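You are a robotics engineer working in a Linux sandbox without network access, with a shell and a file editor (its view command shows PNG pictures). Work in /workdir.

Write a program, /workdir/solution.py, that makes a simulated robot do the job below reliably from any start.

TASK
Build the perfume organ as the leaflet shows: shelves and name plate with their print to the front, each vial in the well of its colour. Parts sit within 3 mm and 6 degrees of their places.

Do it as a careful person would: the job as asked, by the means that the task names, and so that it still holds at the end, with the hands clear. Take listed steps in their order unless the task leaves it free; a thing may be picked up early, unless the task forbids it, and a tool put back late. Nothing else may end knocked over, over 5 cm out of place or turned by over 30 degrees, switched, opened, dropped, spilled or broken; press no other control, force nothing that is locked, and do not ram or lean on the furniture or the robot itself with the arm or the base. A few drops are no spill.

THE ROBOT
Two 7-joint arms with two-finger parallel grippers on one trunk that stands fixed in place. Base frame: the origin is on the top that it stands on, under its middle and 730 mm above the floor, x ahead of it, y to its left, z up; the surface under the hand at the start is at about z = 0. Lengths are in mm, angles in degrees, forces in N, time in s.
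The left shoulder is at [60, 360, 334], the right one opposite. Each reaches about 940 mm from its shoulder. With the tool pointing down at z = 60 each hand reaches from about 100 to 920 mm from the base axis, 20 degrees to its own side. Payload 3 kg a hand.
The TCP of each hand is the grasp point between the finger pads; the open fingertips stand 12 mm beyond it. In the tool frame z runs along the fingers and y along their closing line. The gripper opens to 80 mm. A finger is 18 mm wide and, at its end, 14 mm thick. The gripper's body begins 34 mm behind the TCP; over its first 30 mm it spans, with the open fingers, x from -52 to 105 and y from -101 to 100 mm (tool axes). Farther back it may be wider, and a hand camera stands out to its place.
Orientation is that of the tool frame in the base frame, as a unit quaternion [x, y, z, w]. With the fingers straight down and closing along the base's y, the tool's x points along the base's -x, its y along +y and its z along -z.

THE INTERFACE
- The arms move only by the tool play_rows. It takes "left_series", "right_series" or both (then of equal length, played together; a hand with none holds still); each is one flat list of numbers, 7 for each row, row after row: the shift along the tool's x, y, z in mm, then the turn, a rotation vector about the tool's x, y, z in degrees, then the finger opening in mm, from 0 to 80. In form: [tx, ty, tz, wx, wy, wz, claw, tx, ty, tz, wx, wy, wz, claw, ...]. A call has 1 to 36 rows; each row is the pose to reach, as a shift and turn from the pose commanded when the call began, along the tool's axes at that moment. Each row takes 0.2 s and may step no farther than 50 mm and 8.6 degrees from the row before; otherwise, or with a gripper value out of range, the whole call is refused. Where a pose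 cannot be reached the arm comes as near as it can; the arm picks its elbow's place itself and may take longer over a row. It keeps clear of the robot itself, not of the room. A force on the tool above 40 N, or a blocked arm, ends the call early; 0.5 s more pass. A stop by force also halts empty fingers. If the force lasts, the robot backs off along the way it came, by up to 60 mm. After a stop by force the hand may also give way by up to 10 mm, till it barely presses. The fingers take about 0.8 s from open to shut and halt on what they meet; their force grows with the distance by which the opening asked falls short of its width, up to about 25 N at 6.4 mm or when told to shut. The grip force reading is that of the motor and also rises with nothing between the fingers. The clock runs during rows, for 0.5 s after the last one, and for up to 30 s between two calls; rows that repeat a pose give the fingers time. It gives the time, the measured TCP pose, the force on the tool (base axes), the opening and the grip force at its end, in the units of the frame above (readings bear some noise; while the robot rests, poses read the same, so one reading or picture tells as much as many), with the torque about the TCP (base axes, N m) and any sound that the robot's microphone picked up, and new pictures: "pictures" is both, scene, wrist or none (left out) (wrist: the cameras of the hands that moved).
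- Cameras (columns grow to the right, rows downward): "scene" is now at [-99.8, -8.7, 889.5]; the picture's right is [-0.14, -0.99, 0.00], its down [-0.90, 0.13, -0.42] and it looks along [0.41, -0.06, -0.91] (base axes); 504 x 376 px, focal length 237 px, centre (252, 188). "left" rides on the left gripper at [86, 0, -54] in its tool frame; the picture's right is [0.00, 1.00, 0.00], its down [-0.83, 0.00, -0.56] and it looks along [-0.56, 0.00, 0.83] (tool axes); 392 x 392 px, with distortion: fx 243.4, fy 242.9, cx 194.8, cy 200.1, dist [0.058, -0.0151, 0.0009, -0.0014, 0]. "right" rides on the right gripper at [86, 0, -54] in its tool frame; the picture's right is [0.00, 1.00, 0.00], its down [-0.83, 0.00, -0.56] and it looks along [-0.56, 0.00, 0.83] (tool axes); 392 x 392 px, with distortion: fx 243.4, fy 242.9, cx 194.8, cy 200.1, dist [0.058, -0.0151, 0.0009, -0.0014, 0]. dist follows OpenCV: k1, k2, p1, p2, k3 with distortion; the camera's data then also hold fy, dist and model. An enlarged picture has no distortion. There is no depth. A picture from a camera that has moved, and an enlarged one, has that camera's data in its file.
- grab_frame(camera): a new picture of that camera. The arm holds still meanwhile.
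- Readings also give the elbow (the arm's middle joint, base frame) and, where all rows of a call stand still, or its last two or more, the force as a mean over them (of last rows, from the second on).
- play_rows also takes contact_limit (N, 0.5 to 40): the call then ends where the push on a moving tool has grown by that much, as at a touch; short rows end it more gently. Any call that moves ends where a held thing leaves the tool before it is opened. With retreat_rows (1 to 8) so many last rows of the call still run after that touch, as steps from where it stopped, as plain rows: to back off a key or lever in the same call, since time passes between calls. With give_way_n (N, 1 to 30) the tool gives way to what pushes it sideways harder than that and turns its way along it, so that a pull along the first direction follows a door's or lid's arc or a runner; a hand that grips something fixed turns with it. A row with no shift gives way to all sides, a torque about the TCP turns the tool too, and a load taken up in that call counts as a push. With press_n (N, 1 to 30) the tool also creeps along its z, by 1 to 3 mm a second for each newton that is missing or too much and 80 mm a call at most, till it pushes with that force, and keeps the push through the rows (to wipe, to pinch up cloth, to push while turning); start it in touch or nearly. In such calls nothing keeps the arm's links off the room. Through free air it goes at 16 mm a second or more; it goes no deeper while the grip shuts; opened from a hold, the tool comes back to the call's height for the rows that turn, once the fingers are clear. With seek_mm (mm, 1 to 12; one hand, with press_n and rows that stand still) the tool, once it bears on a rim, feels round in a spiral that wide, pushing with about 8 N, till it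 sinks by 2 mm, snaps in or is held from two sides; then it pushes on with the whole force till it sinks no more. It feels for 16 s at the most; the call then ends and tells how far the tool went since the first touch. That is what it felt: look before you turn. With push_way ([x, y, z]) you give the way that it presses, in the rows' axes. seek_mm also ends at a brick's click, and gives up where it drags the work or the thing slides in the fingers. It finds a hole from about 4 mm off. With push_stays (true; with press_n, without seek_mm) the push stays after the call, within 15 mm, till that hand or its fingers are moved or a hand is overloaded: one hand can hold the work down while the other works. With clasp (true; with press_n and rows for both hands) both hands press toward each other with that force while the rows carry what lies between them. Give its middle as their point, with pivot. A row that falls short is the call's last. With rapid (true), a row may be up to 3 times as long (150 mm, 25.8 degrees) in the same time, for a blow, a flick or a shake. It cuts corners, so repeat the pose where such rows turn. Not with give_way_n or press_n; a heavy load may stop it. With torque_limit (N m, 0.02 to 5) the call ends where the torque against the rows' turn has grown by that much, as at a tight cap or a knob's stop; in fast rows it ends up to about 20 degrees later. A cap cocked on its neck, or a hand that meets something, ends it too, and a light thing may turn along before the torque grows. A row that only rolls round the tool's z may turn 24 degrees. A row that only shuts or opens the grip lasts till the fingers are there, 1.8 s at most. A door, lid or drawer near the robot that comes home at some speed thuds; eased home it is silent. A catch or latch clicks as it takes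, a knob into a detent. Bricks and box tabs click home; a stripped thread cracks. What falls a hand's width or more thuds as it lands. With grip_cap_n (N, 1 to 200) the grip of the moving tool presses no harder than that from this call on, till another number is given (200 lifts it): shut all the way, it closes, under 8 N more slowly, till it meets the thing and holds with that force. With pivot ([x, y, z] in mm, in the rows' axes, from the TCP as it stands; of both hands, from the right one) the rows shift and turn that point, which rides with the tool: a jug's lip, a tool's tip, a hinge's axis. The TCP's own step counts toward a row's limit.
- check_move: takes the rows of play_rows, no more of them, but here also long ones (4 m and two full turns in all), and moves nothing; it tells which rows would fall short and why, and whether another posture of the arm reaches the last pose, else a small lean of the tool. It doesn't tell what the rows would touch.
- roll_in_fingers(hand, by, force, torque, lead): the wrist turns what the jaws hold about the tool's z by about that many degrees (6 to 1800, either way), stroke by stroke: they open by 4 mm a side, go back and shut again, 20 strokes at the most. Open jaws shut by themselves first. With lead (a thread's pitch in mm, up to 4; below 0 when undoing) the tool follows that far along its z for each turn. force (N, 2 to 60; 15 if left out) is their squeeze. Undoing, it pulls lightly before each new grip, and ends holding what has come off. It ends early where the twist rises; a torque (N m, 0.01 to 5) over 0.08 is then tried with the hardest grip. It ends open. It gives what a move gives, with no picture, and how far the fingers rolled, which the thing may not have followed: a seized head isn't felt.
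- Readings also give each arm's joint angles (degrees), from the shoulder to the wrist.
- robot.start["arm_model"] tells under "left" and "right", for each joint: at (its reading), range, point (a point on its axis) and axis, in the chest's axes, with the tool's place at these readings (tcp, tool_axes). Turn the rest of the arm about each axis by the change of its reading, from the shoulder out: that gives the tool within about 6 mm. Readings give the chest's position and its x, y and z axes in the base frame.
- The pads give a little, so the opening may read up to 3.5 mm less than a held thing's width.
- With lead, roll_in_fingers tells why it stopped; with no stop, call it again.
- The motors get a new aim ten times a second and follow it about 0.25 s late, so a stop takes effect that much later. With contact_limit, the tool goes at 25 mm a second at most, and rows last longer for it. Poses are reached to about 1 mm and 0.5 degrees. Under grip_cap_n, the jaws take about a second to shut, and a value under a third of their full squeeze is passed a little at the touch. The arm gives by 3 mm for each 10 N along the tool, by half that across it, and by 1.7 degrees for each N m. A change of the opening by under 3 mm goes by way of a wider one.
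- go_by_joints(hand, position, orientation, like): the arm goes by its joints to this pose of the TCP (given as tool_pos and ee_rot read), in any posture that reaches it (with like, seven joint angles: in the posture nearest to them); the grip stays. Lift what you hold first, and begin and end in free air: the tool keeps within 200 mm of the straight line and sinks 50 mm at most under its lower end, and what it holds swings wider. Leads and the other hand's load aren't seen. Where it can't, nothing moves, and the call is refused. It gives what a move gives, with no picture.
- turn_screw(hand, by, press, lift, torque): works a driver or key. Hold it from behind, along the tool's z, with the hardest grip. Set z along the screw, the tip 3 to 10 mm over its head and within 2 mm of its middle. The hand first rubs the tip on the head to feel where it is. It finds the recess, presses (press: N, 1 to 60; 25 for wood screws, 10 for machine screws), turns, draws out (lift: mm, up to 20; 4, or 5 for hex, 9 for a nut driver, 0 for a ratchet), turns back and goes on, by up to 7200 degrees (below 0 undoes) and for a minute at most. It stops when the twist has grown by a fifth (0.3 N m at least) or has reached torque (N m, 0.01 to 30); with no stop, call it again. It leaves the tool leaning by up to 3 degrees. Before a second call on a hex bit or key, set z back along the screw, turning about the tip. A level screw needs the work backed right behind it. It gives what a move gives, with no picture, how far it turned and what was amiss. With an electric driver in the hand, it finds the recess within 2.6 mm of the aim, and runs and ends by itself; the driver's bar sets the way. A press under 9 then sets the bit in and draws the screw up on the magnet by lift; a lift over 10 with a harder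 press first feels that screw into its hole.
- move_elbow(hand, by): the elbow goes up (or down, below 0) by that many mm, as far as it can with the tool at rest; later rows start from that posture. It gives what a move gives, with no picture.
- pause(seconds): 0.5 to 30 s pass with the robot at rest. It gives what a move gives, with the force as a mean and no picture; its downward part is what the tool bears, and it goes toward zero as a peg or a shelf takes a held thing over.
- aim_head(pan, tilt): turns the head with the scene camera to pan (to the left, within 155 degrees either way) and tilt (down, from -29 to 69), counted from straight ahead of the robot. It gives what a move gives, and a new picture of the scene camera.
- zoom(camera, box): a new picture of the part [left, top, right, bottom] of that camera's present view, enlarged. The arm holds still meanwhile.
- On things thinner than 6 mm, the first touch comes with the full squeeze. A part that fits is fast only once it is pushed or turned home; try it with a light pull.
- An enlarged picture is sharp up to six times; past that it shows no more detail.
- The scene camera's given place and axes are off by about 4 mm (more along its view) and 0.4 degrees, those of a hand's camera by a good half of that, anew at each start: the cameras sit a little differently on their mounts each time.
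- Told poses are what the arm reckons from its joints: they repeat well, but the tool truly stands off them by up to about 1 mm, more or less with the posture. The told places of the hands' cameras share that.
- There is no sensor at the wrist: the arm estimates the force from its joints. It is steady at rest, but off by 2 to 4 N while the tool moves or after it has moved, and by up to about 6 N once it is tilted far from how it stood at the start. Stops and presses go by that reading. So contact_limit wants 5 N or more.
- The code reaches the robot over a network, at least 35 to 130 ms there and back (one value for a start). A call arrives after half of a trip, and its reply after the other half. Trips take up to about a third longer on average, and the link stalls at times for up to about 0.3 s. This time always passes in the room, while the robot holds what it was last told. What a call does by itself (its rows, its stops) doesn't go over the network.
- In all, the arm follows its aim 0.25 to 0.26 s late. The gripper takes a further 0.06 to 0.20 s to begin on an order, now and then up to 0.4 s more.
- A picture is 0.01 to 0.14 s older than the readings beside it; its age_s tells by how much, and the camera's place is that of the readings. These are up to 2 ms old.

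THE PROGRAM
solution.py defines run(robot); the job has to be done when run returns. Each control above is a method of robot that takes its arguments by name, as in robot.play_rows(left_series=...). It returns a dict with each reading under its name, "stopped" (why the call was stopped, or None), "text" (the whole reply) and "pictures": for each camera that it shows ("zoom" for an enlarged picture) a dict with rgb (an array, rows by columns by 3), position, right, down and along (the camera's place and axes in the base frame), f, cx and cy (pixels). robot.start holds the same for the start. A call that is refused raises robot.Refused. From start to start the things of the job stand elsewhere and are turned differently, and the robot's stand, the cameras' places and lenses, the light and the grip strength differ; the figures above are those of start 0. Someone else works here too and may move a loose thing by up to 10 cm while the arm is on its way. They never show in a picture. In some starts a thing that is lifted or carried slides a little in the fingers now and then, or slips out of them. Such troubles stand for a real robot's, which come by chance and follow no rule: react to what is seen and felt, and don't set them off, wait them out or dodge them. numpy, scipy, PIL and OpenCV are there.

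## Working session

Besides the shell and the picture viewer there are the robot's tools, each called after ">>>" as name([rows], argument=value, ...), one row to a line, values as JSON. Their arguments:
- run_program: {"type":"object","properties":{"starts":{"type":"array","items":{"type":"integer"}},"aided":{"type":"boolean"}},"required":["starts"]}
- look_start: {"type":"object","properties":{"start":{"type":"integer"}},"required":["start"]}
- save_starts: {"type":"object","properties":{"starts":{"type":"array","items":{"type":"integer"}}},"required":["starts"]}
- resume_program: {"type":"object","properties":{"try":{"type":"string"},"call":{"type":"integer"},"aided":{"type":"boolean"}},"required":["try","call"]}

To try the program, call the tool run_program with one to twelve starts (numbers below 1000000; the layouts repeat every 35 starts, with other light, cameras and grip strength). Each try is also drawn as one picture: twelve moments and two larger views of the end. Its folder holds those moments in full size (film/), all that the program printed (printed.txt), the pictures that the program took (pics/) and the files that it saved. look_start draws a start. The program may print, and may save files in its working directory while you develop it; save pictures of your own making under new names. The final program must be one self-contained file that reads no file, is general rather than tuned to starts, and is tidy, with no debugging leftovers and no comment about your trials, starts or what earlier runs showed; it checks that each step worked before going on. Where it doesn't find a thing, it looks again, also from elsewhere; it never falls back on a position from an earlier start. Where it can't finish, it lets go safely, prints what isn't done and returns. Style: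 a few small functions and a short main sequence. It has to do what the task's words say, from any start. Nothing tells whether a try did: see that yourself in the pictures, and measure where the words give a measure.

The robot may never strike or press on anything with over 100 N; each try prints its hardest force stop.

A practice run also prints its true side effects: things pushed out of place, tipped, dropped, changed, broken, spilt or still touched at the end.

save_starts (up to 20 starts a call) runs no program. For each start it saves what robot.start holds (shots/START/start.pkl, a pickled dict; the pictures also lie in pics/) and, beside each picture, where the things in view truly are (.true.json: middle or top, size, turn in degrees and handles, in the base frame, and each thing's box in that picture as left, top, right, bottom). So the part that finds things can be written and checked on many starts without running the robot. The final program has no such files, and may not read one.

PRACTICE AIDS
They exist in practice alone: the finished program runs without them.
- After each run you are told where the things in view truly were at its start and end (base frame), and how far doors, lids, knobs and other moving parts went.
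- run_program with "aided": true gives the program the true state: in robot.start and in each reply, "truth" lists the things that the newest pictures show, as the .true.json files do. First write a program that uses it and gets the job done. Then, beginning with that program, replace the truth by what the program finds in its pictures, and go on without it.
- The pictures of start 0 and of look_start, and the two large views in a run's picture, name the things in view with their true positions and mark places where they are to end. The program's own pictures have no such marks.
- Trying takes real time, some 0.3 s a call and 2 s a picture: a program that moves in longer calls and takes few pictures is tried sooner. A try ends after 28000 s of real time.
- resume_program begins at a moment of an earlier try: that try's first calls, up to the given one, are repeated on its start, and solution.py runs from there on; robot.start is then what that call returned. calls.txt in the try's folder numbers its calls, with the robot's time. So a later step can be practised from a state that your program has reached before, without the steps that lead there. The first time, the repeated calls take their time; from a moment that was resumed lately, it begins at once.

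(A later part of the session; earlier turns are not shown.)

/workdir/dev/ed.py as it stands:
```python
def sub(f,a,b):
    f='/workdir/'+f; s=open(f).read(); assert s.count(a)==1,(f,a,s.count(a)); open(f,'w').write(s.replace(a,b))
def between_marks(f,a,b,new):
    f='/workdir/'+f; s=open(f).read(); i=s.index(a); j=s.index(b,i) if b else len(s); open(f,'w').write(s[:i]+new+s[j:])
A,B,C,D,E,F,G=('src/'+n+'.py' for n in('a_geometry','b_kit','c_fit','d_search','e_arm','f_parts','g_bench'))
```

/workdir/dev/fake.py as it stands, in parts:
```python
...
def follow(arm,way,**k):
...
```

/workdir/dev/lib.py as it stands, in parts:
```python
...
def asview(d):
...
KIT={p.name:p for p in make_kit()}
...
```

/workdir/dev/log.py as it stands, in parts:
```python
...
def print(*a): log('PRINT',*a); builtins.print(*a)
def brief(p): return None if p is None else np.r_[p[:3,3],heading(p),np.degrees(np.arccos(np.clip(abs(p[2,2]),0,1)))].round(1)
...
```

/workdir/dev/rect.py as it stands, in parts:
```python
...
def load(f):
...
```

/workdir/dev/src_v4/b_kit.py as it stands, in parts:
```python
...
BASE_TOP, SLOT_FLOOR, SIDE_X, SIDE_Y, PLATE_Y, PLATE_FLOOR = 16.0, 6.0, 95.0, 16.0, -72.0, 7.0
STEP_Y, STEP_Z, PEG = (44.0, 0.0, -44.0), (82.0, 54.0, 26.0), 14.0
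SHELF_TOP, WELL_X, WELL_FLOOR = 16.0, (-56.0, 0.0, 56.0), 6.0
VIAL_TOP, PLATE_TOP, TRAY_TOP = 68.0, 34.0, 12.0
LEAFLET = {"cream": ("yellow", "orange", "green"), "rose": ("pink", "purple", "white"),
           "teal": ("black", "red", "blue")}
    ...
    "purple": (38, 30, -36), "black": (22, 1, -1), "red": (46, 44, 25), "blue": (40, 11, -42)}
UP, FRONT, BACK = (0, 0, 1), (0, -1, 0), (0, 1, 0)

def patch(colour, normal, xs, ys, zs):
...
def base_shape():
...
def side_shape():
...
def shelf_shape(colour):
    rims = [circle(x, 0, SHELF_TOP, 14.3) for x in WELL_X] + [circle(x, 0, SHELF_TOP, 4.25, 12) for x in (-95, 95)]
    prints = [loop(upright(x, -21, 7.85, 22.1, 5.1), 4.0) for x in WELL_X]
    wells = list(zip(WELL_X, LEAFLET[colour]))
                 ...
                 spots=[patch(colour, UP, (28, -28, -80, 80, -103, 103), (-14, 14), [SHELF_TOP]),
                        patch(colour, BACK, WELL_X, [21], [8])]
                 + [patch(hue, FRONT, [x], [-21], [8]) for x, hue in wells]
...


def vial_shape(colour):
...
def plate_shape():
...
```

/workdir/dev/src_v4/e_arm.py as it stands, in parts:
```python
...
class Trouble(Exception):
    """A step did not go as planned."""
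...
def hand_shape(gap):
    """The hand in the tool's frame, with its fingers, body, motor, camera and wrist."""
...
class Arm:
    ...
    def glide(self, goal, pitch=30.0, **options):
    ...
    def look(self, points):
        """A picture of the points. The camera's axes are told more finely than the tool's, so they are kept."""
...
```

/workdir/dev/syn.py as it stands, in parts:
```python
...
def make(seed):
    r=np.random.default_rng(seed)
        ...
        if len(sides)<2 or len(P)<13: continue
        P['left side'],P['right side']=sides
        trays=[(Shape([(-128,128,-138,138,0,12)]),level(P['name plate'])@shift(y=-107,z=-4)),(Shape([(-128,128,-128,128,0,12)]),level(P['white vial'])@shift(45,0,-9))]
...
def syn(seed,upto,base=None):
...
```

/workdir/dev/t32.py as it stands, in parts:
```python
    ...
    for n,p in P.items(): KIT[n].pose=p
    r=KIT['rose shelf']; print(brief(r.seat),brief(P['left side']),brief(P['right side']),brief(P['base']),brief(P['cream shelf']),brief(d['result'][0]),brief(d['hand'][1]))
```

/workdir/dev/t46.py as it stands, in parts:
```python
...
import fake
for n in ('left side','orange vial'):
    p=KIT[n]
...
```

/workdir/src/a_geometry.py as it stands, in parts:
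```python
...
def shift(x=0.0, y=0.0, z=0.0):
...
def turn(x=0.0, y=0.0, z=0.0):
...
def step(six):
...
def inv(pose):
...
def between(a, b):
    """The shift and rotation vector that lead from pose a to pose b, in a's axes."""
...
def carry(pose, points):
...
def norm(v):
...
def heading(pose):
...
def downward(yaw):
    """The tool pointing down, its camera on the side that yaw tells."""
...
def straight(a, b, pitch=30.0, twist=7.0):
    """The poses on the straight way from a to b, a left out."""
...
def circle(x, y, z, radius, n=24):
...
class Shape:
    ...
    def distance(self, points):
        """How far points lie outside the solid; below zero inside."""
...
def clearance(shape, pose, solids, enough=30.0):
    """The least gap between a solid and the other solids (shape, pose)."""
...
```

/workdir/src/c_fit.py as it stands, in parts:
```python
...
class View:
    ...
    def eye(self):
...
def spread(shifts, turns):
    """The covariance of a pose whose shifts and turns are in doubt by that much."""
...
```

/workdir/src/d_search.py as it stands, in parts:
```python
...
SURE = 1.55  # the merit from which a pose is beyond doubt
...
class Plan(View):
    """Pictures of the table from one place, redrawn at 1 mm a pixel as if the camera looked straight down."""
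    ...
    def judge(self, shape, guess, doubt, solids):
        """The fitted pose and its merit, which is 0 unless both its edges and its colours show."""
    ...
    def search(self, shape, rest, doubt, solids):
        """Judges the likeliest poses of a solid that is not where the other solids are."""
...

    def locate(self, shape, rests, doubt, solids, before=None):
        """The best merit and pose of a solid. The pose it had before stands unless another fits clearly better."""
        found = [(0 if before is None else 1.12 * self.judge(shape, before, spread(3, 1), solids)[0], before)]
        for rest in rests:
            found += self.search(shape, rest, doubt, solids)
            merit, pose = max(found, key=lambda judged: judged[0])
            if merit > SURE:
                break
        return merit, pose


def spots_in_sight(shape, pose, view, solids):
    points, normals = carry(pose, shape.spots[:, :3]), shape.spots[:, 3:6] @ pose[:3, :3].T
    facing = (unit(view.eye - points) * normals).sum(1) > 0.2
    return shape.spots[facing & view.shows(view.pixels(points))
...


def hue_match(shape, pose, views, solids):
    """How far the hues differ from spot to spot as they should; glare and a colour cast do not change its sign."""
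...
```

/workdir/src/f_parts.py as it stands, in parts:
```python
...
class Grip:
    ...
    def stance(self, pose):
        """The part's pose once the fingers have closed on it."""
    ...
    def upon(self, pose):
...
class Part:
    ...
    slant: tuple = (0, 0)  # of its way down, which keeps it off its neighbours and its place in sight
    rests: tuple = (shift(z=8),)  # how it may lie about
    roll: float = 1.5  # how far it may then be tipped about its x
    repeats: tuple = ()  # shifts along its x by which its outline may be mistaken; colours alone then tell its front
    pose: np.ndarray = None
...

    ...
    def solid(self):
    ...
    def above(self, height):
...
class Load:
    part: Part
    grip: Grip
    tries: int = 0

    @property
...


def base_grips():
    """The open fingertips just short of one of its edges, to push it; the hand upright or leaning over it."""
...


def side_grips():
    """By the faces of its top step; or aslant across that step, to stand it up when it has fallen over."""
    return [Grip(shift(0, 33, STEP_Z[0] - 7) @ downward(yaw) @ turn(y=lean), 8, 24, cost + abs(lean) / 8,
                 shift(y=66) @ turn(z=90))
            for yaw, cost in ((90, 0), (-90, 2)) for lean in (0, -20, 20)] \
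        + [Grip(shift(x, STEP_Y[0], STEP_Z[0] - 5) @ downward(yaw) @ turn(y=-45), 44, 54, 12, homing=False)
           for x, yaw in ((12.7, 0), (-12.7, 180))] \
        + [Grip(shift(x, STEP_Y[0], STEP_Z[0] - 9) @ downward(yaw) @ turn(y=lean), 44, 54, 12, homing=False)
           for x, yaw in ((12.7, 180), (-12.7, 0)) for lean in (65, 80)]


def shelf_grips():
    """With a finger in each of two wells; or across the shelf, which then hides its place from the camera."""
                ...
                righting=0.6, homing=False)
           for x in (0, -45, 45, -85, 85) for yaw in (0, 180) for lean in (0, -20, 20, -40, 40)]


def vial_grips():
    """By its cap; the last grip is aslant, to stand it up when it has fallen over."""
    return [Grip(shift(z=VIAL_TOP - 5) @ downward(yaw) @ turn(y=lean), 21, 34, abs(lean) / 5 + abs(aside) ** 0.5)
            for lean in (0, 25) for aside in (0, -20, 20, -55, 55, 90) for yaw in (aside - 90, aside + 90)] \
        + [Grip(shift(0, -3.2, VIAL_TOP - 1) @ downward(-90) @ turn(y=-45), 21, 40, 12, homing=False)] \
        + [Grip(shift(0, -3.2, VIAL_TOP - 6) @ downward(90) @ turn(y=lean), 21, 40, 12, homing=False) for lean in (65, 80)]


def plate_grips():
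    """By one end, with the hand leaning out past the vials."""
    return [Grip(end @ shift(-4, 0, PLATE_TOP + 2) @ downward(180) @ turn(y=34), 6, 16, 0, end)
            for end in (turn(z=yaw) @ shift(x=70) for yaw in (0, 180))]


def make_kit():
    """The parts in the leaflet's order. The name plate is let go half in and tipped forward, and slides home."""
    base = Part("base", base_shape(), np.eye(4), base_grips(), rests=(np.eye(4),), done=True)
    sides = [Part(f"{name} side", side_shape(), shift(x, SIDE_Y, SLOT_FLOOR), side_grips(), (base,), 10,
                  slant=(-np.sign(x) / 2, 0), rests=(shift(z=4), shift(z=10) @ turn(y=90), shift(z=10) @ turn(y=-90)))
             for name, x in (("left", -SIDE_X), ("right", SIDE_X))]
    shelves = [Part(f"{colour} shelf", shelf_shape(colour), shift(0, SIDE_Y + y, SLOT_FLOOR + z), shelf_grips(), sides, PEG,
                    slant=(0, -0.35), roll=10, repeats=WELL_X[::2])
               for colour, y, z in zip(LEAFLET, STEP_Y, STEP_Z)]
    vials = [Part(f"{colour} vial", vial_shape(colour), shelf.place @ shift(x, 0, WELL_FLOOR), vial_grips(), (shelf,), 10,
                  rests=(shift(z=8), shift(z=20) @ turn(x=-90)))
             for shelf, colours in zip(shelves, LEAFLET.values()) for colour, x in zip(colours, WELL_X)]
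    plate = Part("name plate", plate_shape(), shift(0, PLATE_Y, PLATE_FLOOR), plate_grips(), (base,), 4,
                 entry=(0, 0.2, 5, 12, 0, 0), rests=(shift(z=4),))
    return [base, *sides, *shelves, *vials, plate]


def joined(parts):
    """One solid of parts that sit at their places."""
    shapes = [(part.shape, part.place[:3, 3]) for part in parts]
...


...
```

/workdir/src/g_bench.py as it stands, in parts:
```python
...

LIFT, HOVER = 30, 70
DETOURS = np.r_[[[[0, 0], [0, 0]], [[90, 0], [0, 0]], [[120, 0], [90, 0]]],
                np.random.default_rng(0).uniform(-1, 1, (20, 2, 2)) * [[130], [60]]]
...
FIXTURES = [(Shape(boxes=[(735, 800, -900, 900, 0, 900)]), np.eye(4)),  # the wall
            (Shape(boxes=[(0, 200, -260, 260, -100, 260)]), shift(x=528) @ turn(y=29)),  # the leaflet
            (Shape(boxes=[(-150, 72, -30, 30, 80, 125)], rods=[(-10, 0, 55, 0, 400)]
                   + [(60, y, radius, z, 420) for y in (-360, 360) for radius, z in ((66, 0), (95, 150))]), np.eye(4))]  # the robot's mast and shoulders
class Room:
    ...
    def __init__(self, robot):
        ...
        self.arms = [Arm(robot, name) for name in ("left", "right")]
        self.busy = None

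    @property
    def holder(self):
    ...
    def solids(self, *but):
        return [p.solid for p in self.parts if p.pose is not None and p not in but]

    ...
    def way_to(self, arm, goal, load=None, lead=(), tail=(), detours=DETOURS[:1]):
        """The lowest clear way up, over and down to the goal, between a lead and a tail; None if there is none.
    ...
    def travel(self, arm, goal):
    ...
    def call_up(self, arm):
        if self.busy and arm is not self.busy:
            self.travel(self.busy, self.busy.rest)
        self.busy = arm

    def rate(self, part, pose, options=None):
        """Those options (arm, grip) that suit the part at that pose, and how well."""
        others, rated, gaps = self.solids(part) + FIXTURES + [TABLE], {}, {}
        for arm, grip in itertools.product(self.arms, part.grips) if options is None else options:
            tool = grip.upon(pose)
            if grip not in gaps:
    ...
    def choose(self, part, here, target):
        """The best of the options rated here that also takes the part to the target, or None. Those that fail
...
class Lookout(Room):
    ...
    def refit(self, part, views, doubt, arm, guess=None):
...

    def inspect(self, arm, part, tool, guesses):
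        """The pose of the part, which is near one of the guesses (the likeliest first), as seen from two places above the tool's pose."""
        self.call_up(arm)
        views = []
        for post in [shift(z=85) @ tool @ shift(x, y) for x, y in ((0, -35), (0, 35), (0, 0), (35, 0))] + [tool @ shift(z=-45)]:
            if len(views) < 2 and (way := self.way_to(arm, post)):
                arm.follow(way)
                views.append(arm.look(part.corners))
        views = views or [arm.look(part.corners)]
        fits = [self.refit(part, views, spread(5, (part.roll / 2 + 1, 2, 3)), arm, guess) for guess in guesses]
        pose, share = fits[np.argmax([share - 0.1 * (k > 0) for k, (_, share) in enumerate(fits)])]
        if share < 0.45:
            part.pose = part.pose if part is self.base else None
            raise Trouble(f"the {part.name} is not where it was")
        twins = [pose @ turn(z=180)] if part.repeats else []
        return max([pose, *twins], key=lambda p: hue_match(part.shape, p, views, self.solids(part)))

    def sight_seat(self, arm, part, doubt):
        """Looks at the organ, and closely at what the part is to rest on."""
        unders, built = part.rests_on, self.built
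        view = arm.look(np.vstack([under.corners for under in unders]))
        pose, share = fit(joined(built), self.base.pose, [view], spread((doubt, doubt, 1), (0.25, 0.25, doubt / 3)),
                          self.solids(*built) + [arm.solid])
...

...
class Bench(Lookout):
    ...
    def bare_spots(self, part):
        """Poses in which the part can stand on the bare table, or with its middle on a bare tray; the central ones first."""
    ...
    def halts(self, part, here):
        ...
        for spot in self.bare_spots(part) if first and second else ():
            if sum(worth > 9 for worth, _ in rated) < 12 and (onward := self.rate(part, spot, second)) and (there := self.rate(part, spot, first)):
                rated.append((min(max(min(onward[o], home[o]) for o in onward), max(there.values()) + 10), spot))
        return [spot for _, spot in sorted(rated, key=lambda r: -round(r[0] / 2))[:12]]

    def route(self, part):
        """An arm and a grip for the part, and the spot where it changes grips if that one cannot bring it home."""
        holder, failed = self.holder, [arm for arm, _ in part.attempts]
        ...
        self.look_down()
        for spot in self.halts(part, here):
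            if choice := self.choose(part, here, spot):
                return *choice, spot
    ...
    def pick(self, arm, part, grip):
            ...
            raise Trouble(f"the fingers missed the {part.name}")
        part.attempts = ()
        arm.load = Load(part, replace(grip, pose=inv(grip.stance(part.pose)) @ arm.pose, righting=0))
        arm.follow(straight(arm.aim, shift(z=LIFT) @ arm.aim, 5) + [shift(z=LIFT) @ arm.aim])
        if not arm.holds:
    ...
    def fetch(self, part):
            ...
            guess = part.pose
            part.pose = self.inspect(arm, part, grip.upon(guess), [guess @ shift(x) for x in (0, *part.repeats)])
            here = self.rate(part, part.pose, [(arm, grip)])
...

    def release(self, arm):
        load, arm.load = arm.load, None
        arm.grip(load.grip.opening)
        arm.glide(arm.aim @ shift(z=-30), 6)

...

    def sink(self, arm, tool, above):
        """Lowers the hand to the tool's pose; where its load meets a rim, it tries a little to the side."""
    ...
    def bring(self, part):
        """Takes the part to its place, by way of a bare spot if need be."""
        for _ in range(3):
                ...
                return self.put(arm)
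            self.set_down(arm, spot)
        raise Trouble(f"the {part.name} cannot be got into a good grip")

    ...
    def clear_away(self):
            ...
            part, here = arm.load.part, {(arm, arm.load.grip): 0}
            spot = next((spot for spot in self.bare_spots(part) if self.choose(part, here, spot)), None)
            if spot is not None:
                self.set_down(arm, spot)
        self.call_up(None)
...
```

```bash
cd /workdir/dev; cat > e41.py <<'E'
from ed import *
sub(B,'UP, FRONT, BACK = (0, 0, 1), (0, -1, 0), (0, 1, 0)','UP, DOWN, FRONT, BACK = (0, 0, 1), (0, 0, -1), (0, -1, 0), (0, 1, 0)')
sub(B,'''    rims = [circle(x, 0, SHELF_TOP, 14.3) for x in WELL_X] + [circle(x, 0, SHELF_TOP, 4.25, 12) for x in (-95, 95)]''',
'''    rims = [circle(x, 0, SHELF_TOP, 14.3) for x in WELL_X]
    rims += [circle(x, 0, z, 4.25, 12) for x in (-SIDE_X, SIDE_X) for z in (0.5, SHELF_TOP)]''')
sub(B,'''                        patch(colour, BACK, WELL_X, [21], [8])]''','''                        patch(colour, DOWN, (0, -56, 56, -80, 80), (0, -14, 14), [0.5]), patch(colour, BACK, WELL_X, [21], [8])]''')
sub(F,'''def make_kit():
    """The parts in the leaflet's order. The name plate is let go half in and tipped forward, and slides home."""
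''','''def make_kit():
    """The parts in the leaflet's order. The name plate is let go half in and tipped forward, and slides home."""
    slopes = [shift(z=z) @ turn(y=pitch) for z, pitch in ((8, 0), (22, 0), (30, 11), (30, -11), (48, 22), (48, -22))]
''')
sub(F,'''slant=(0, -0.35), roll=10,''','''slant=(0, -0.35), rests=slopes + [slope @ OVERTURNED for slope in slopes], roll=10,''')
sub(F,'''def base_grips():''','''OVERTURNED = shift(z=SHELF_TOP) @ turn(x=180)


def base_grips():''')
E
python3 e41.py; cat > t48.py <<'E'
from lib import *
import fake
CASES={1:('teal',(320,41,33),-77),2:('cream',(401,10,41),-51),3:('cream',None,0),9:('rose',(298,46,24),-52),12:('rose',(432,147,55),-99),13:('cream',None,0),16:('teal',(367,28,34),180)}
def show(p): return np.r_[carry(p,np.array([0,0,8.])),heading(p),np.degrees(np.arcsin(-p[2,0])),np.degrees(np.arctan2(p[2,1],p[2,2]))].round().astype(int)
for s in map(int,sys.argv[1:]):
    c,mid,yaw=CASES[s]; f=sorted(glob.glob(f'/workdir/runs/038_start{s}/plan?.pkl'))[-1]; part=KIT[c+' shelf']
    print('==',s,mid,yaw)
    for side in ('','l','r'):
        try: d=pickle.load(open(f[:-4]+side+'.pkl','rb'))
        except: continue
        plan=Plan([asview(v) for v in d['views']])
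        solids=[(KIT[n].shape,v[0]) for n,v in d['after'].items() if v[0] is not None and n!=part.name]+FIXTURES
        for k,rest in enumerate(part.rests if not side else part.rests[:7]):
            t=time.time(); r=max(plan.search(part.shape,rest,spread((3,3,1.5 if not k else 8),(10,4.3,2)),solids),key=lambda j:j[0],default=(0,None))
            if r[0]>1.1: print(side,k,'%.2f'%r[0],show(r[1]),'%.1fs'%(time.time()-t))
E
(python3 t48.py 1 2 3 9 > a.txt 2>&1 & python3 t48.py 12 13 16 > b.txt 2>&1; wait); cat a.txt b.txt
```

```text
Still running in the background as job /tmp/bash_jobs.1000/efd4711218a0 (pid 9863).
```

```bash
cd /workdir/dev; sleep 30; cat a.txt b.txt; ps aux | grep t48 | head; free -m
```

```text
== 12 (432, 147, 55) -99
 2 1.50 [443 202  34  82  19   0] 4.0s
 3 1.28 [440 172  42 -94 -12  -1] 3.8s
 4 1.85 [434 149  54  81  19   0] 4.5s
 5 2.52 [431 149  58 -99 -20  -1] 4.2s
 6 1.37 [ 452  197   22   92    3 -180] 3.6s
 7 1.32 [445 191  33 -85   1 179] 3.5s
 8 1.71 [445 156  36  86  13 180] 3.4s
 9 1.71 [444 161  37 101  -9 177] 3.2s
 10 1.74 [ 434  150   54   81   19 -180] 3.3s
 11 1.55 [ 433  172   53 -101  -22  179] 3.1s
l 1 2.27 [ 431  147   57 -100  -18    3] 3.4s
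l 2 1.92 [432 144  51  80  21   0] 3.4s
l 3 2.30 [ 432  143   51 -100  -21    0] 3.2s
l 4 1.92 [432 144  52  80  21   0] 2.7s
l 5 2.28 [ 432  145   54 -100  -20   -1] 3.1s
l 6 1.58 [ 436  159   41  -97   -4 -171] 2.7s
r 2 1.57 [434 178  38  80  19   2] 2.9s
r 3 1.49 [ 434  184   35 -100  -19   -3] 3.3s
== 13 None 0
 0 1.50 [232  19  15  96  -1   1] 16.5s
 1 1.50 [231  19  16  96  -1   1] 16.0s
 2 1.53 [229  20  22  92   7   1] 17.9s
 3 1.55 [230  19  21  97  -6   1] 17.1s
 4 1.34 [219  15  54  87  23  -3] 16.0s
 5 1.42 [220  20  59 -91 -18  21] 17.1s
 6 1.96 [232  19  14 -85   0 179] 13.7s
 7 1.96 [232  19  16 -84   1 179] 16.7s
 8 1.95 [229  18  23 -82   7 179] 16.4s
 9 1.94 [229  20  23 -88  -7 179] 16.6s
 10 1.70 [ 219   15   53  -78   19 -179] 15.3s
 11 1.60 [217  21  53 -91 -16 175] 13.8s
== 16 (367, 28, 34) 180
 1 2.25 [ 373   31   32 -180    5    0] 4.1s
 2 2.26 [ 372   31   35 -180    4   -1] 3.9s
 3 2.28 [ 373   31   32 -180    5    0] 2.9s
 4 1.52 [349  31  60   0  10  10] 4.1s
 5 1.83 [ 353   30   62 -179   -7    2] 3.2s
 7 1.34 [ 412   31   40 -180    0  180] 3.3s
 9 1.50 [ 340   31   44 -179   -8  176] 3.4s
 10 1.55 [ 384   31   64    0   18 -180] 4.3s
 11 1.62 [ 384   31   64 -179  -18  180] 5.3s
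l 1 2.17 [367  23  29 179   4   0] 3.8s
r 2 1.81 [369  25  35 178   7   1] 3.4s
r 3 1.76 [369  24  36  -2  -7  -2] 3.2s
agent     9895  0.0  0.0   4320  2576 ?        S    05:34   0:00 grep t48
               total        used        free      shared  buff/cache   available
Mem:            3984         538        3337          13         354        3446
Swap:              0           0           0
```

```bash
cd /workdir/dev; cat a.txt
```

```text
== 1 (320, 41, 33) -77
 1 2.44 [320  42  34 -77  -1  24] 4.1s
 2 2.43 [319  42  36 -76   1  24] 4.0s
 3 2.44 [320  42  34 -78  -2  24] 3.2s
 4 2.23 [306  41  60 -72  10  14] 3.6s
 5 2.19 [309  41  59 -84 -16  15] 4.5s
 7 1.36 [ 327    5   38  -76    2 -156] 3.7s
 8 1.68 [318  43  38 100   8 155] 3.4s
 9 1.68 [318  41  39 105  -4 156] 2.7s
 10 1.37 [ 307   39   63  -70   13 -166] 3.1s
 11 1.44 [ 308   43   58  -85  -16 -165] 3.3s
l 4 1.59 [ 333 -390   54  -82   22    3] 3.6s
r 1 1.93 [316  46  31 -77   1  28] 3.0s
== 2 (401, 10, 41) -51
 1 2.50 [400  12  44 -51   9   0] 16.2s
 2 2.50 [400  12  45 -51  10   0] 16.4s
 3 2.09 [404  12  37 128  -9  -1] 17.2s
 4 2.59 [394  12  55 -51  11  -1] 19.4s
 5 2.08 [398  12  47 129 -10   0] 18.1s
 8 1.48 [ 403   11   41  119   10 -180] 19.2s
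 9 1.63 [ 402   12   42  128   -9 -180] 16.6s
 11 1.48 [379  33  57 134 -20 179] 14.3s
l 1 2.41 [400   2  36 -51   8  -1] 16.2s
l 2 2.44 [400  10  42 -52   9   0] 16.6s
l 3 1.83 [400  12  44 128  -9   0] 15.6s
l 5 1.15 [ 495 -333   60   74  -21    6] 12.1s
l 6 1.12 [ 382  412   13 -180    2  177] 10.2s
r 6 1.31 [283 -32  30 -91   5 161] 9.5s
== 3 None 0
 0 1.51 [308 100  14  10   0   1] 10.4s
 1 1.50 [307 100  17  10   1   1] 10.4s
 2 1.52 [306  99  19  10   1   1] 10.0s
 3 1.50 [ 306   99   19 -170   -1   -1] 10.3s
 4 1.36 [ 289   96   28 -170   15   -3] 10.7s
 5 1.39 [ 306   99   31 -169   -6    0] 10.4s
 6 1.94 [ 310  100   10 -170    0  180] 9.9s
 7 1.95 [ 310  100   10   10    0 -180] 9.5s
 8 1.94 [ 306   99   20   10    1 -179] 9.2s
 9 1.95 [ 306   99   20 -170   -1  179] 8.4s
 10 1.90 [ 289   96   27 -170   15  177] 9.0s
 11 1.94 [ 303   99   31 -169   -3  180] 9.4s
== 9 (298, 46, 24) -52
 1 1.46 [286  45  49 -50   6  19] 2.9s
 2 1.36 [284  42  51 -49   8  16] 3.4s
 3 1.32 [282  50  53 -53  -1  19] 2.9s
 4 1.20 [283  49  40 120  20  -1] 2.8s
 5 1.25 [283  39  50 132 -11 -16] 2.4s
 6 1.67 [282  52  45 129  -6 165] 2.4s
 7 1.63 [299  29  53 128  -1 161] 2.5s
 8 1.80 [293  43  27 -51   3 179] 2.5s
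 9 1.75 [289  47  28 -55  -7 179] 2.6s
 10 1.50 [ 284   40   51  119   23 -180] 2.5s
 11 1.51 [278  44  56 134 -14 167] 2.4s
l 1 1.29 [299  47  24 128   0   0] 2.0s
r 1 1.34 [299  42  26 128   0   0] 1.9s
r 2 1.30 [293  49  26 126   4   0] 1.9s
r 3 1.20 [314  10  44 -56  -9  26] 1.9s
r 6 1.47 [291  53  25 126   5 180] 1.8s
```

```bash
cd /workdir/dev; cat > e42.py <<'E'
from ed import *
between_marks(D,'''    def locate(self''','''

def spots_in_sight''','''    def locate(self, shape, rests, doubt, solids, before=None):
        """The best merit and pose of a solid. The pose it had before stands unless another fits clearly better;
        the resting poses after the first count only where that one leaves doubt."""
        found = [(0 if before is None else 1.12 * self.judge(shape, before, spread(3, 1), solids)[0], before),
                 *self.search(shape, rests[0], doubt, solids)]
        for rest in rests[1:] if max(merit for merit, _ in found) < SURE else ():
            found += self.search(shape, rest, doubt + spread((0, 0, 6), 0), solids)
        return max(found, key=lambda judged: judged[0])
''')
between_marks(F,'OVERTURNED = ','def base_grips','''OVERTURNED = shift(z=SHELF_TOP) @ turn(x=180)
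FLAT_PLATE, FLAT_VIAL = [turn(x=90), turn(x=-90)], [turn(y=90)]
FLAT_SIDE = [flat @ turn(z=90) for flat in FLAT_PLATE]


def lifting_grips(flats, points, width, thickness):
    """Across a part that has fallen over in one of those ways, at these points, to hold it out to the other hand."""
    return [Grip(shift(*point) @ inv(flat) @ shift(z=14 - thickness / 2 + abs(lean) / 9) @ downward(yaw) @ turn(y=lean),
                 width, width + 12, 8 + abs(lean) / 8, homing=False)
            for flat in flats for point in points for yaw in (0, 180) for lean in (0, -20, 20)]


''')
between_marks(F,'def side_grips','def shelf_grips','''def side_grips():
    """By the faces of its top step."""
    return [Grip(shift(0, 33, STEP_Z[0] - 7) @ downward(yaw) @ turn(y=lean), 8, 24, cost + abs(lean) / 8,
                 shift(y=66) @ turn(z=90)) for yaw, cost in ((90, 0), (-90, 2)) for lean in (0, -20, 20)] \\
        + lifting_grips(FLAT_SIDE, [(0, -14, STEP_Z[1] / 2)], STEP_Z[1], 8)


''')
sub(F,'''for lean in (0, -20, 20, -40, 40)]''','''for lean in (0, -20, 20, -40, 40)] \\
        + lifting_grips([turn(x=180)], [(x, 0, SHELF_TOP / 2) for x in (0, -60, 60)], 42, SHELF_TOP)''')
between_marks(F,'def vial_grips','def joined','''def vial_grips():
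    """By its cap."""
    return [Grip(shift(z=VIAL_TOP - 5) @ downward(yaw) @ turn(y=lean), 21, 34, abs(lean) / 5 + abs(aside) ** 0.5)
            for lean in (0, 25) for aside in (0, -20, 20, -55, 55, 90) for yaw in (aside - 90, aside + 90)] \\
        + lifting_grips(FLAT_VIAL, [(0, 0, 22)], 27.4, 27.4)


def plate_grips():
    """By one end, with the hand leaning out past the vials."""
    return [Grip(end @ shift(-4, 0, PLATE_TOP + 2) @ downward(180) @ turn(y=34), 6, 16, 0, end)
            for end in (turn(z=yaw) @ shift(x=70) for yaw in (0, 180))] \\
        + lifting_grips(FLAT_PLATE, [(x, 0, PLATE_TOP / 2) for x in (-20, 20)], PLATE_TOP, 6)


def make_kit():
    """The parts in the leaflet's order. The name plate is let go half in and tipped forward, and slides home."""
    slopes = [shift(z=z) @ turn(y=pitch) for z, pitch in ((8, 0), (40, 16), (40, -16))]
    base = Part("base", base_shape(), np.eye(4), base_grips(), rests=[np.eye(4)], done=True)
    sides = [Part(f"{name} side", side_shape(), shift(x, SIDE_Y, SLOT_FLOOR), side_grips(), (base,), 10,
                  slant=(-np.sign(x) / 2, 0), rests=[shift(z=4), shift(z=16), *shift(z=14) @ FLAT_SIDE])
             for name, x in (("left", -SIDE_X), ("right", SIDE_X))]
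    shelves = [Part(f"{colour} shelf", shelf_shape(colour), shift(0, SIDE_Y + y, SLOT_FLOOR + z), shelf_grips(), sides, PEG,
                    slant=(0, -0.35), rests=[*slopes, shift(z=24), *slopes @ OVERTURNED], roll=10, repeats=WELL_X[::2])
               for colour, y, z in zip(LEAFLET, STEP_Y, STEP_Z)]
    vials = [Part(f"{colour} vial", vial_shape(colour), shelf.place @ shift(x, 0, WELL_FLOOR), vial_grips(), (shelf,), 10,
                  rests=[shift(z=8), shift(z=20), *shift(z=22) @ FLAT_VIAL])
             for shelf, colours in zip(shelves, LEAFLET.values()) for colour, x in zip(colours, WELL_X)]
    plate = Part("name plate", plate_shape(), shift(0, PLATE_Y, PLATE_FLOOR), plate_grips(), (base,), 4,
                 entry=(0, 0.2, 5, 12, 0, 0), rests=[shift(z=4), *shift(z=12) @ FLAT_PLATE])
    return [base, *sides, *shelves, *vials, plate]


''')
sub(F,'''    rests: tuple = (shift(z=8),)  # how it may lie about''','''    rests: list = ()  # how it may lie about, the usual way first''')
sub(F,'''    grip: Grip
    tries''','''    grip: Grip
    origin: np.ndarray = None  # where it lay
    tries''')
sub(G,'''        self.busy = None

''','''        self.busy, self.waiting = None, []

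''')
sub(G,'''if p.pose is not None and p not in but]''','''if p.pose is not None and p not in but] + self.waiting''')
sub(G,'''            self.travel(self.busy, self.busy.rest)
        self.busy = arm
''','''            self.travel(self.busy, self.busy.rest)
            self.waiting = []
        self.busy = arm

    def join_in(self, arm):
        """Lets the arm work while the busy one holds still where it is."""
        self.busy, self.waiting = arm, [self.busy.solid]
''')
sub(G,'''LIFT, HOVER = 30, 70
''','''LIFT, HOVER, ALOFT = 30, 70, np.array([390, 0, 300])
''')
between_marks(G,'''    def inspect(''','''    def sight_seat''','''    def inspect(self, arm, part, tool, guesses):
        """The pose of the part, as seen from two places above the tool's pose. It is near one of the guesses, the
        first most likely; it is taken to be upside down only where that fits clearly better."""
        self.call_up(arm)
        views = []
        for post in [shift(z=85) @ tool @ shift(x, y) for x, y in ((0, -35), (0, 35), (0, 0), (35, 0))] + [tool @ shift(z=-45)]:
            if len(views) < 2 and (way := self.way_to(arm, post)):
                arm.follow(way)
                views.append(arm.look(part.corners))
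        views = views or [arm.look(part.corners)]
        doubt = spread(5, (part.roll / 2 + 1, part.roll / 5 + 2, 3))
        fits = [self.refit(part, views, doubt, arm, guess) for guess in guesses]
        pose, share = fits[np.argmax([share - 0.1 * (k > 0) - 0.2 * (p[2, 2] < -0.5) for k, (p, share) in enumerate(fits)])]
        if share < 0.7:
            pose, share = self.refit(part, views, doubt, arm, pose)
        if share < 0.45:
            part.pose = part.pose if part is self.base else None
            raise Trouble(f"the {part.name} is not where it was")
        twins = [pose @ turn(z=180)] if part.lookalikes else []
        return max([pose, *twins], key=lambda p: hue_match(part.shape, p, views, self.solids(part)))

''')
sub(F,'''    repeats: tuple = ()  # shifts along its x by which its outline may be mistaken; colours alone then tell its front''',
'''    lookalikes: list = ()  # the moves by which its outline may be mistaken; colours alone then tell its front''')
sub(F,'''roll=10, repeats=WELL_X[::2])''','''roll=10,
                    lookalikes=[shift(WELL_X[0]), shift(WELL_X[2]), OVERTURNED])''')
sub(G,'''[guess @ shift(x) for x in (0, *part.repeats)]''','''[guess] + [guess @ move for move in part.lookalikes]''')
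sub(G,'''            if sum(worth > 9 for worth, _ in rated) < 12 and (onward := self.rate(part, spot, second)) and (there := self.rate(part, spot, first)):
                rated.append((min(max(min(onward[o], home[o]) for o in onward), max(there.values()) + 10), spot))
''','''            good = [other for worth, other in rated if worth > 9]
            if len(good) < 12 and all(norm(between(spot, other)) > 45 for other in good) \\
                    and (there := self.rate(part, spot, first)) and (onward := self.rate(part, spot, second)):
                rated.append((min(max(min(onward[o], home[o]) for o in onward), max(there.values()) + 10), spot))
''')
sub(G,'''        """An arm and a grip for the part, and the spot where it changes grips if that one cannot bring it home."""''',
'''        """An arm and a grip for the part, and where it changes grips if that one cannot bring it home: on a bare spot,
        or else in the air."""''')
sub(G,'''        for spot in self.halts(part, here):
''','''        for spot in self.halts(part, here) + [shift(*ALOFT - carry(part.pose, part.shape.middle)) @ part.pose]:
''')
sub(G,'''        part.attempts = ()
        arm.load = Load(part, replace(grip, pose=inv(grip.stance(part.pose)) @ arm.pose, righting=0))
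''','''        giver, part.attempts = self.holder, ()
        arm.load = Load(part, replace(grip, pose=inv(grip.stance(part.pose)) @ arm.pose, righting=0),
                        giver.load.origin if giver else part.pose)
        if giver:
            self.join_in(giver)
            self.release(giver, 60)
            self.call_up(arm)
''')
sub(G,'''    def release(self, arm):''','''    def release(self, arm, back=30):''')
sub(G,'''arm.glide(arm.aim @ shift(z=-30), 6)''','''arm.glide(arm.aim @ shift(z=-back), 6)''')
sub(G,'''    def sink(self''','''    def meetings(self, giver, options):
        """Poses in the air in which one of the options can take the giver's load, the best first."""
        part, held, rated = giver.load.part, giver.load.grip, []
        for spin in Rotation.create_group("O").as_rotvec(degrees=True):
            pose = shift(*ALOFT) @ turn(*spin) @ shift(*-part.shape.middle)
            free = [(arm, grip) for arm, grip in options
                    if clearance(hand_shape(grip.opening), grip.pose, [(hand_shape(giver.gap), held.pose)]) > 4]
            if (gives := self.rate(part, pose, [(giver, held)])) and (takes := self.rate(part, pose, free)):
                rated.append((min(gives[giver, held] + held.cost, max(takes.values())), pose))
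        return [pose for _, pose in sorted(rated, key=lambda r: -r[0])]

    def hand_over(self, giver):
        """Holds the load out to the other hand, which takes it by a grip that can bring it home."""
        part, taker = giver.load.part, next(arm for arm in self.arms if arm is not giver)
        options = self.rate(part, part.goal, [(taker, grip) for grip in part.grips if grip.homing])
        for pose in self.meetings(giver, options):
            self.call_up(giver)
            if way := self.way_to(giver, pose @ giver.load.grip.pose, giver.load):
                giver.follow(way)
                self.sight_load(giver)
                self.join_in(taker)
                here = self.rate(part, part.pose, options)
                for _, grip in sorted(here, key=here.get, reverse=True)[:3]:
                    taker.opening = grip.opening
                    if self.way_to(taker, grip.upon(part.pose) @ shift(z=-45), tail=[grip.upon(part.pose)]):
                        return self.pick(taker, part, grip)
        raise Trouble(f"the {part.name} cannot be handed over")

    def sink(self''')
sub(G,'''        """Takes the part to its place, by way of a bare spot if need be."""''','''        """Takes the part to its place, by way of a bare spot or the other hand if need be."""''')
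sub(G,'''            self.set_down(arm, spot)
        raise''','''            self.set_down(arm, spot) if spot[2, 3] <= TRAY_TOP else self.hand_over(arm)
        raise''')
sub(G,'''            spot = next((spot for spot in self.bare_spots(part) if self.choose(part, here, spot)), None)
            if spot is not None:
''','''            spots = itertools.chain(self.bare_spots(part), [arm.load.origin])
            if (spot := next((spot for spot in spots if self.choose(part, here, spot)), None)) is not None:
''')
E
python3 e42.py; cat > t49.py <<'E'
# offline hand-over
from syn import *
import fake
def pick(self,arm,part,grip):
    self.travel(arm,grip.upon(part.pose)@shift(z=-45)); follow(arm,[grip.upon(part.pose)]); arm.gap=grip.width
    giver=self.holder; arm.load=Load(part,grip)
    if giver:
        print('   meet',part.pose[:3,:3].round().astype(int).tolist(),'giver z',giver.aim[:3,2].round(1),'x',giver.aim[:3,0].round(1),'taker',part.grips.index(grip),arm.aim[:3,2].round(1),arm.aim[:3,0].round(1))
        self.join_in(giver); giver.load=None; follow(giver,straight(giver.aim,giver.aim@shift(z=-60))); self.call_up(arm)
    follow(arm,[shift(z=30)@arm.aim]); part.pose=arm.aim@arm.load.hold
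Bench.pick=pick
def sight_load(self,arm): arm.load.part.pose=arm.aim@arm.load.hold; return True
Bench.sight_load=sight_load
Bench.inspect=lambda s,arm,part,tool,g:part.pose
def put(self,arm): self.travel(arm,arm.load.part.above(HOVER)@arm.load.grip.pose); print('   put',arm.name)
Bench.put=put
def set_down(self,arm,spot): self.travel(arm,shift(z=HOVER)@spot@arm.load.grip.pose); arm.load.part.pose=spot; arm.load=None; print('   set down',brief(spot))
Bench.set_down=set_down
for seed in range(int(sys.argv[1]),int(sys.argv[2])):
  r=np.random.default_rng(seed)
  for name in ('left side','rose shelf','orange vial','name plate'):
    b,p=syn(seed,name,340)
    while 1:
        rest=p.rests[{'left side':r.integers(2,4),'rose shelf':4,'orange vial':2,'name plate':r.integers(1,3)}[name]]
        p.pose=shift(r.uniform(150,450),r.uniform(-300,300))@turn(z=r.uniform(0,360))@rest; p.pose[2,3]-=carry(p.pose,p.shape.corners)[:,2].min()
        if any(sh.distance(carry(inv(po),p.pose[:3,3][None]*[1,1,0]+[0,0,1]))[0]<30 for sh,po in b.plan.trays[:2]): p.pose=shift(z=12)@p.pose
        if clearance(p.shape,p.pose,b.solids(p)+FIXTURES)>2: break
    t=time.time(); print(seed,name,p.pose[:3,3].round(),'options',len(b.rate(p,p.pose)))
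    try: b.bring(p)
    except Trouble as e: print('   FAIL',e)
    print('   %.0fs'%(time.time()-t),flush=True)
E
(timeout 500 python3 t49.py 0 3 > a.txt 2>&1 &  timeout 500 python3 t49.py 3 6 > b.txt 2>&1; wait); cat a.txt b.txt | tr '\n' ' ' | sed 's/s \([0-9]\) /s\n\1 /g' | cut -c1-330
```

```text
0 left side [160. 138.   4.] options
5    FAIL the left side cannot be handed over    4s
0 rose shelf [187. 102.  16.] options 10    meet [[0, -1, 0], [0, 0, -1], [1, 0, 0]] giver z [-0. -1.  0.] x [0. 0. 1.] taker 1 [0. 1. 0.] [-1.  0.  0.]    put left    22s
0 orange vial [265. 298.  26.] options
4    FAIL the orange vial cannot be handed over    7s
0 name plate [417. 260.  15.] options 21    meet [[-1, 0, 0], [0, -1, 0], [0, 0, 1]] giver z [ 0.  1. -0.] x [-1.  0.  0.] taker 0 [ 0.6 -0.  -0.8] [ 0.8 -0.   0.6]    put right    7s
1 left side [152.  87.   4.] options
6    meet [[1, 0, 0], [0, 1, 0], [0, 0, 1]] giver z [ 1.  0. -0.] x [ 0. -1.  0.] taker 1 [ 0.  -0.3 -0.9] [ 0.   0.9 -0.3]    put left    5s
1 rose shelf [224. 161.  28.] options 10    meet [[0, 1, 0], [0, 0, -1], [-1, 0, 0]] giver z [-0. -1.  0.] x [-0.  0.  1.] taker 0 [-0.  1.  0.] [-1. -0. -0.]    put left    7s
1 orange vial [169. 195.  14.] options
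2    meet [[0, -1, 0], [0, 0, 1], [-1, 0, 0]] giver z [ 0.   0.3 -0.9] x [-0.  -0.9 -0.3] taker 1 [-0. -1. -0.] [-1.  0. -0.]    put left    10s
1 name plate [ 152. -143.    3.] options
8    meet [[-1, 0, 0], [0, -1, 0], [0, 0, 1]] giver z [ 0.  1. -0.] x [ 1. -0. -0.] taker 0 [ 0.6 -0.  -0.8] [ 0.8 -0.   0.6]    FAIL the left arm finds no way    19s
2 left side [ 181. -179.    4.] options
4    FAIL the left side cannot be handed over    4s
2 rose shelf [239. 256.  28.] options 10    meet [[0, -1, 0], [0, 0, -1], [1, 0, 0]] giver z [-0.  -0.9 -0.3] x [ 0.  -0.3  0.9] taker 1 [ 0.  1. -0.] [-1.  0.  0.]    put left    10s
2 orange vial [ 239. -294.   26.] options
0    FAIL no hand can bring the orange vial to its place    1s
2 name plate [165. -66.   3.] options
6    meet [[-1, 0, 0], [0, -1, 0], [0, 0, 1]] giver z [ 0.  1. -0.] x [-1.  0.  0.] taker 0 [ 0.6 -0.  -0.8] [ 0.8 -0.   0.6]    put right    8s
3 left side [212. 211.  16.] options
2    FAIL no hand can bring the left side to its place    5s
3 rose shelf [ 223. -212.   28.] options
6    meet [[0, 0, -1], [1, 0, 0], [0, -1, 0]] giver z [-0.9 -0.3  0. ] x [-0.3  0.9  0. ] taker 0 [ 1. -0. -0.] [0. 0. 1.]    FAIL the left arm finds no way    22s
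3 orange vial [ 326. -196.   26.] options
0    FAIL no hand can bring the orange vial to its place    1s
3 name plate [ 311. -295.   15.] options 13    meet [[-1, 0, 0], [0, -1, 0], [0, 0, 1]] giver z [-0. -1. -0.] x [-1.  0.  0.] taker 1 [-0.6  0.  -0.8] [-0.8  0.   0.6]    put right    8s
4 left side [ 201. -167.   16.] options
3    FAIL no hand can bring the left side to its place    5s
4 rose shelf [ 337. -157.   28.] options
0    FAIL no hand can bring the rose shelf to its place    0s
4 orange vial [ 218. -257.   26.] options
0    FAIL no hand can bring the orange vial to its place    1s
4 name plate [184. 101.   3.] options 10    meet [[-1, 0, 0], [0, -1, 0], [0, 0, 1]] giver z [ 0.  1. -0.] x [-1.  0.  0.] taker 0 [ 0.6 -0.  -0.8] [ 0.8 -0.   0.6]    put left    8s
5 left side [208. -66.   4.] options 10    FAIL the left side cannot be handed over    4s
5 rose shelf [248. 293.  28.] options 16    meet [[0, -1, 0], [0, 0, -1], [1, 0, 0]] giver z [-0.  -0.9  0.3] x [0.  0.3 0.9] taker 1 [0. 1. 0.] [-1.  0.  0.]    FAIL the right arm finds no way    26s
5 orange vial [ 399. -216.   26.] options
0    FAIL no hand can bring the orange vial to its place    1s
5 name plate [251. 176.  15.] options
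9    meet [[-1, 0, 0], [0, -1, 0], [0, 0, 1]] giver z [-0. -1. -0.] x [-1.  0.  0.] taker 0 [ 0.6 -0.  -0.8] [ 0.8 -0.   0.6]    put left    10s 
```

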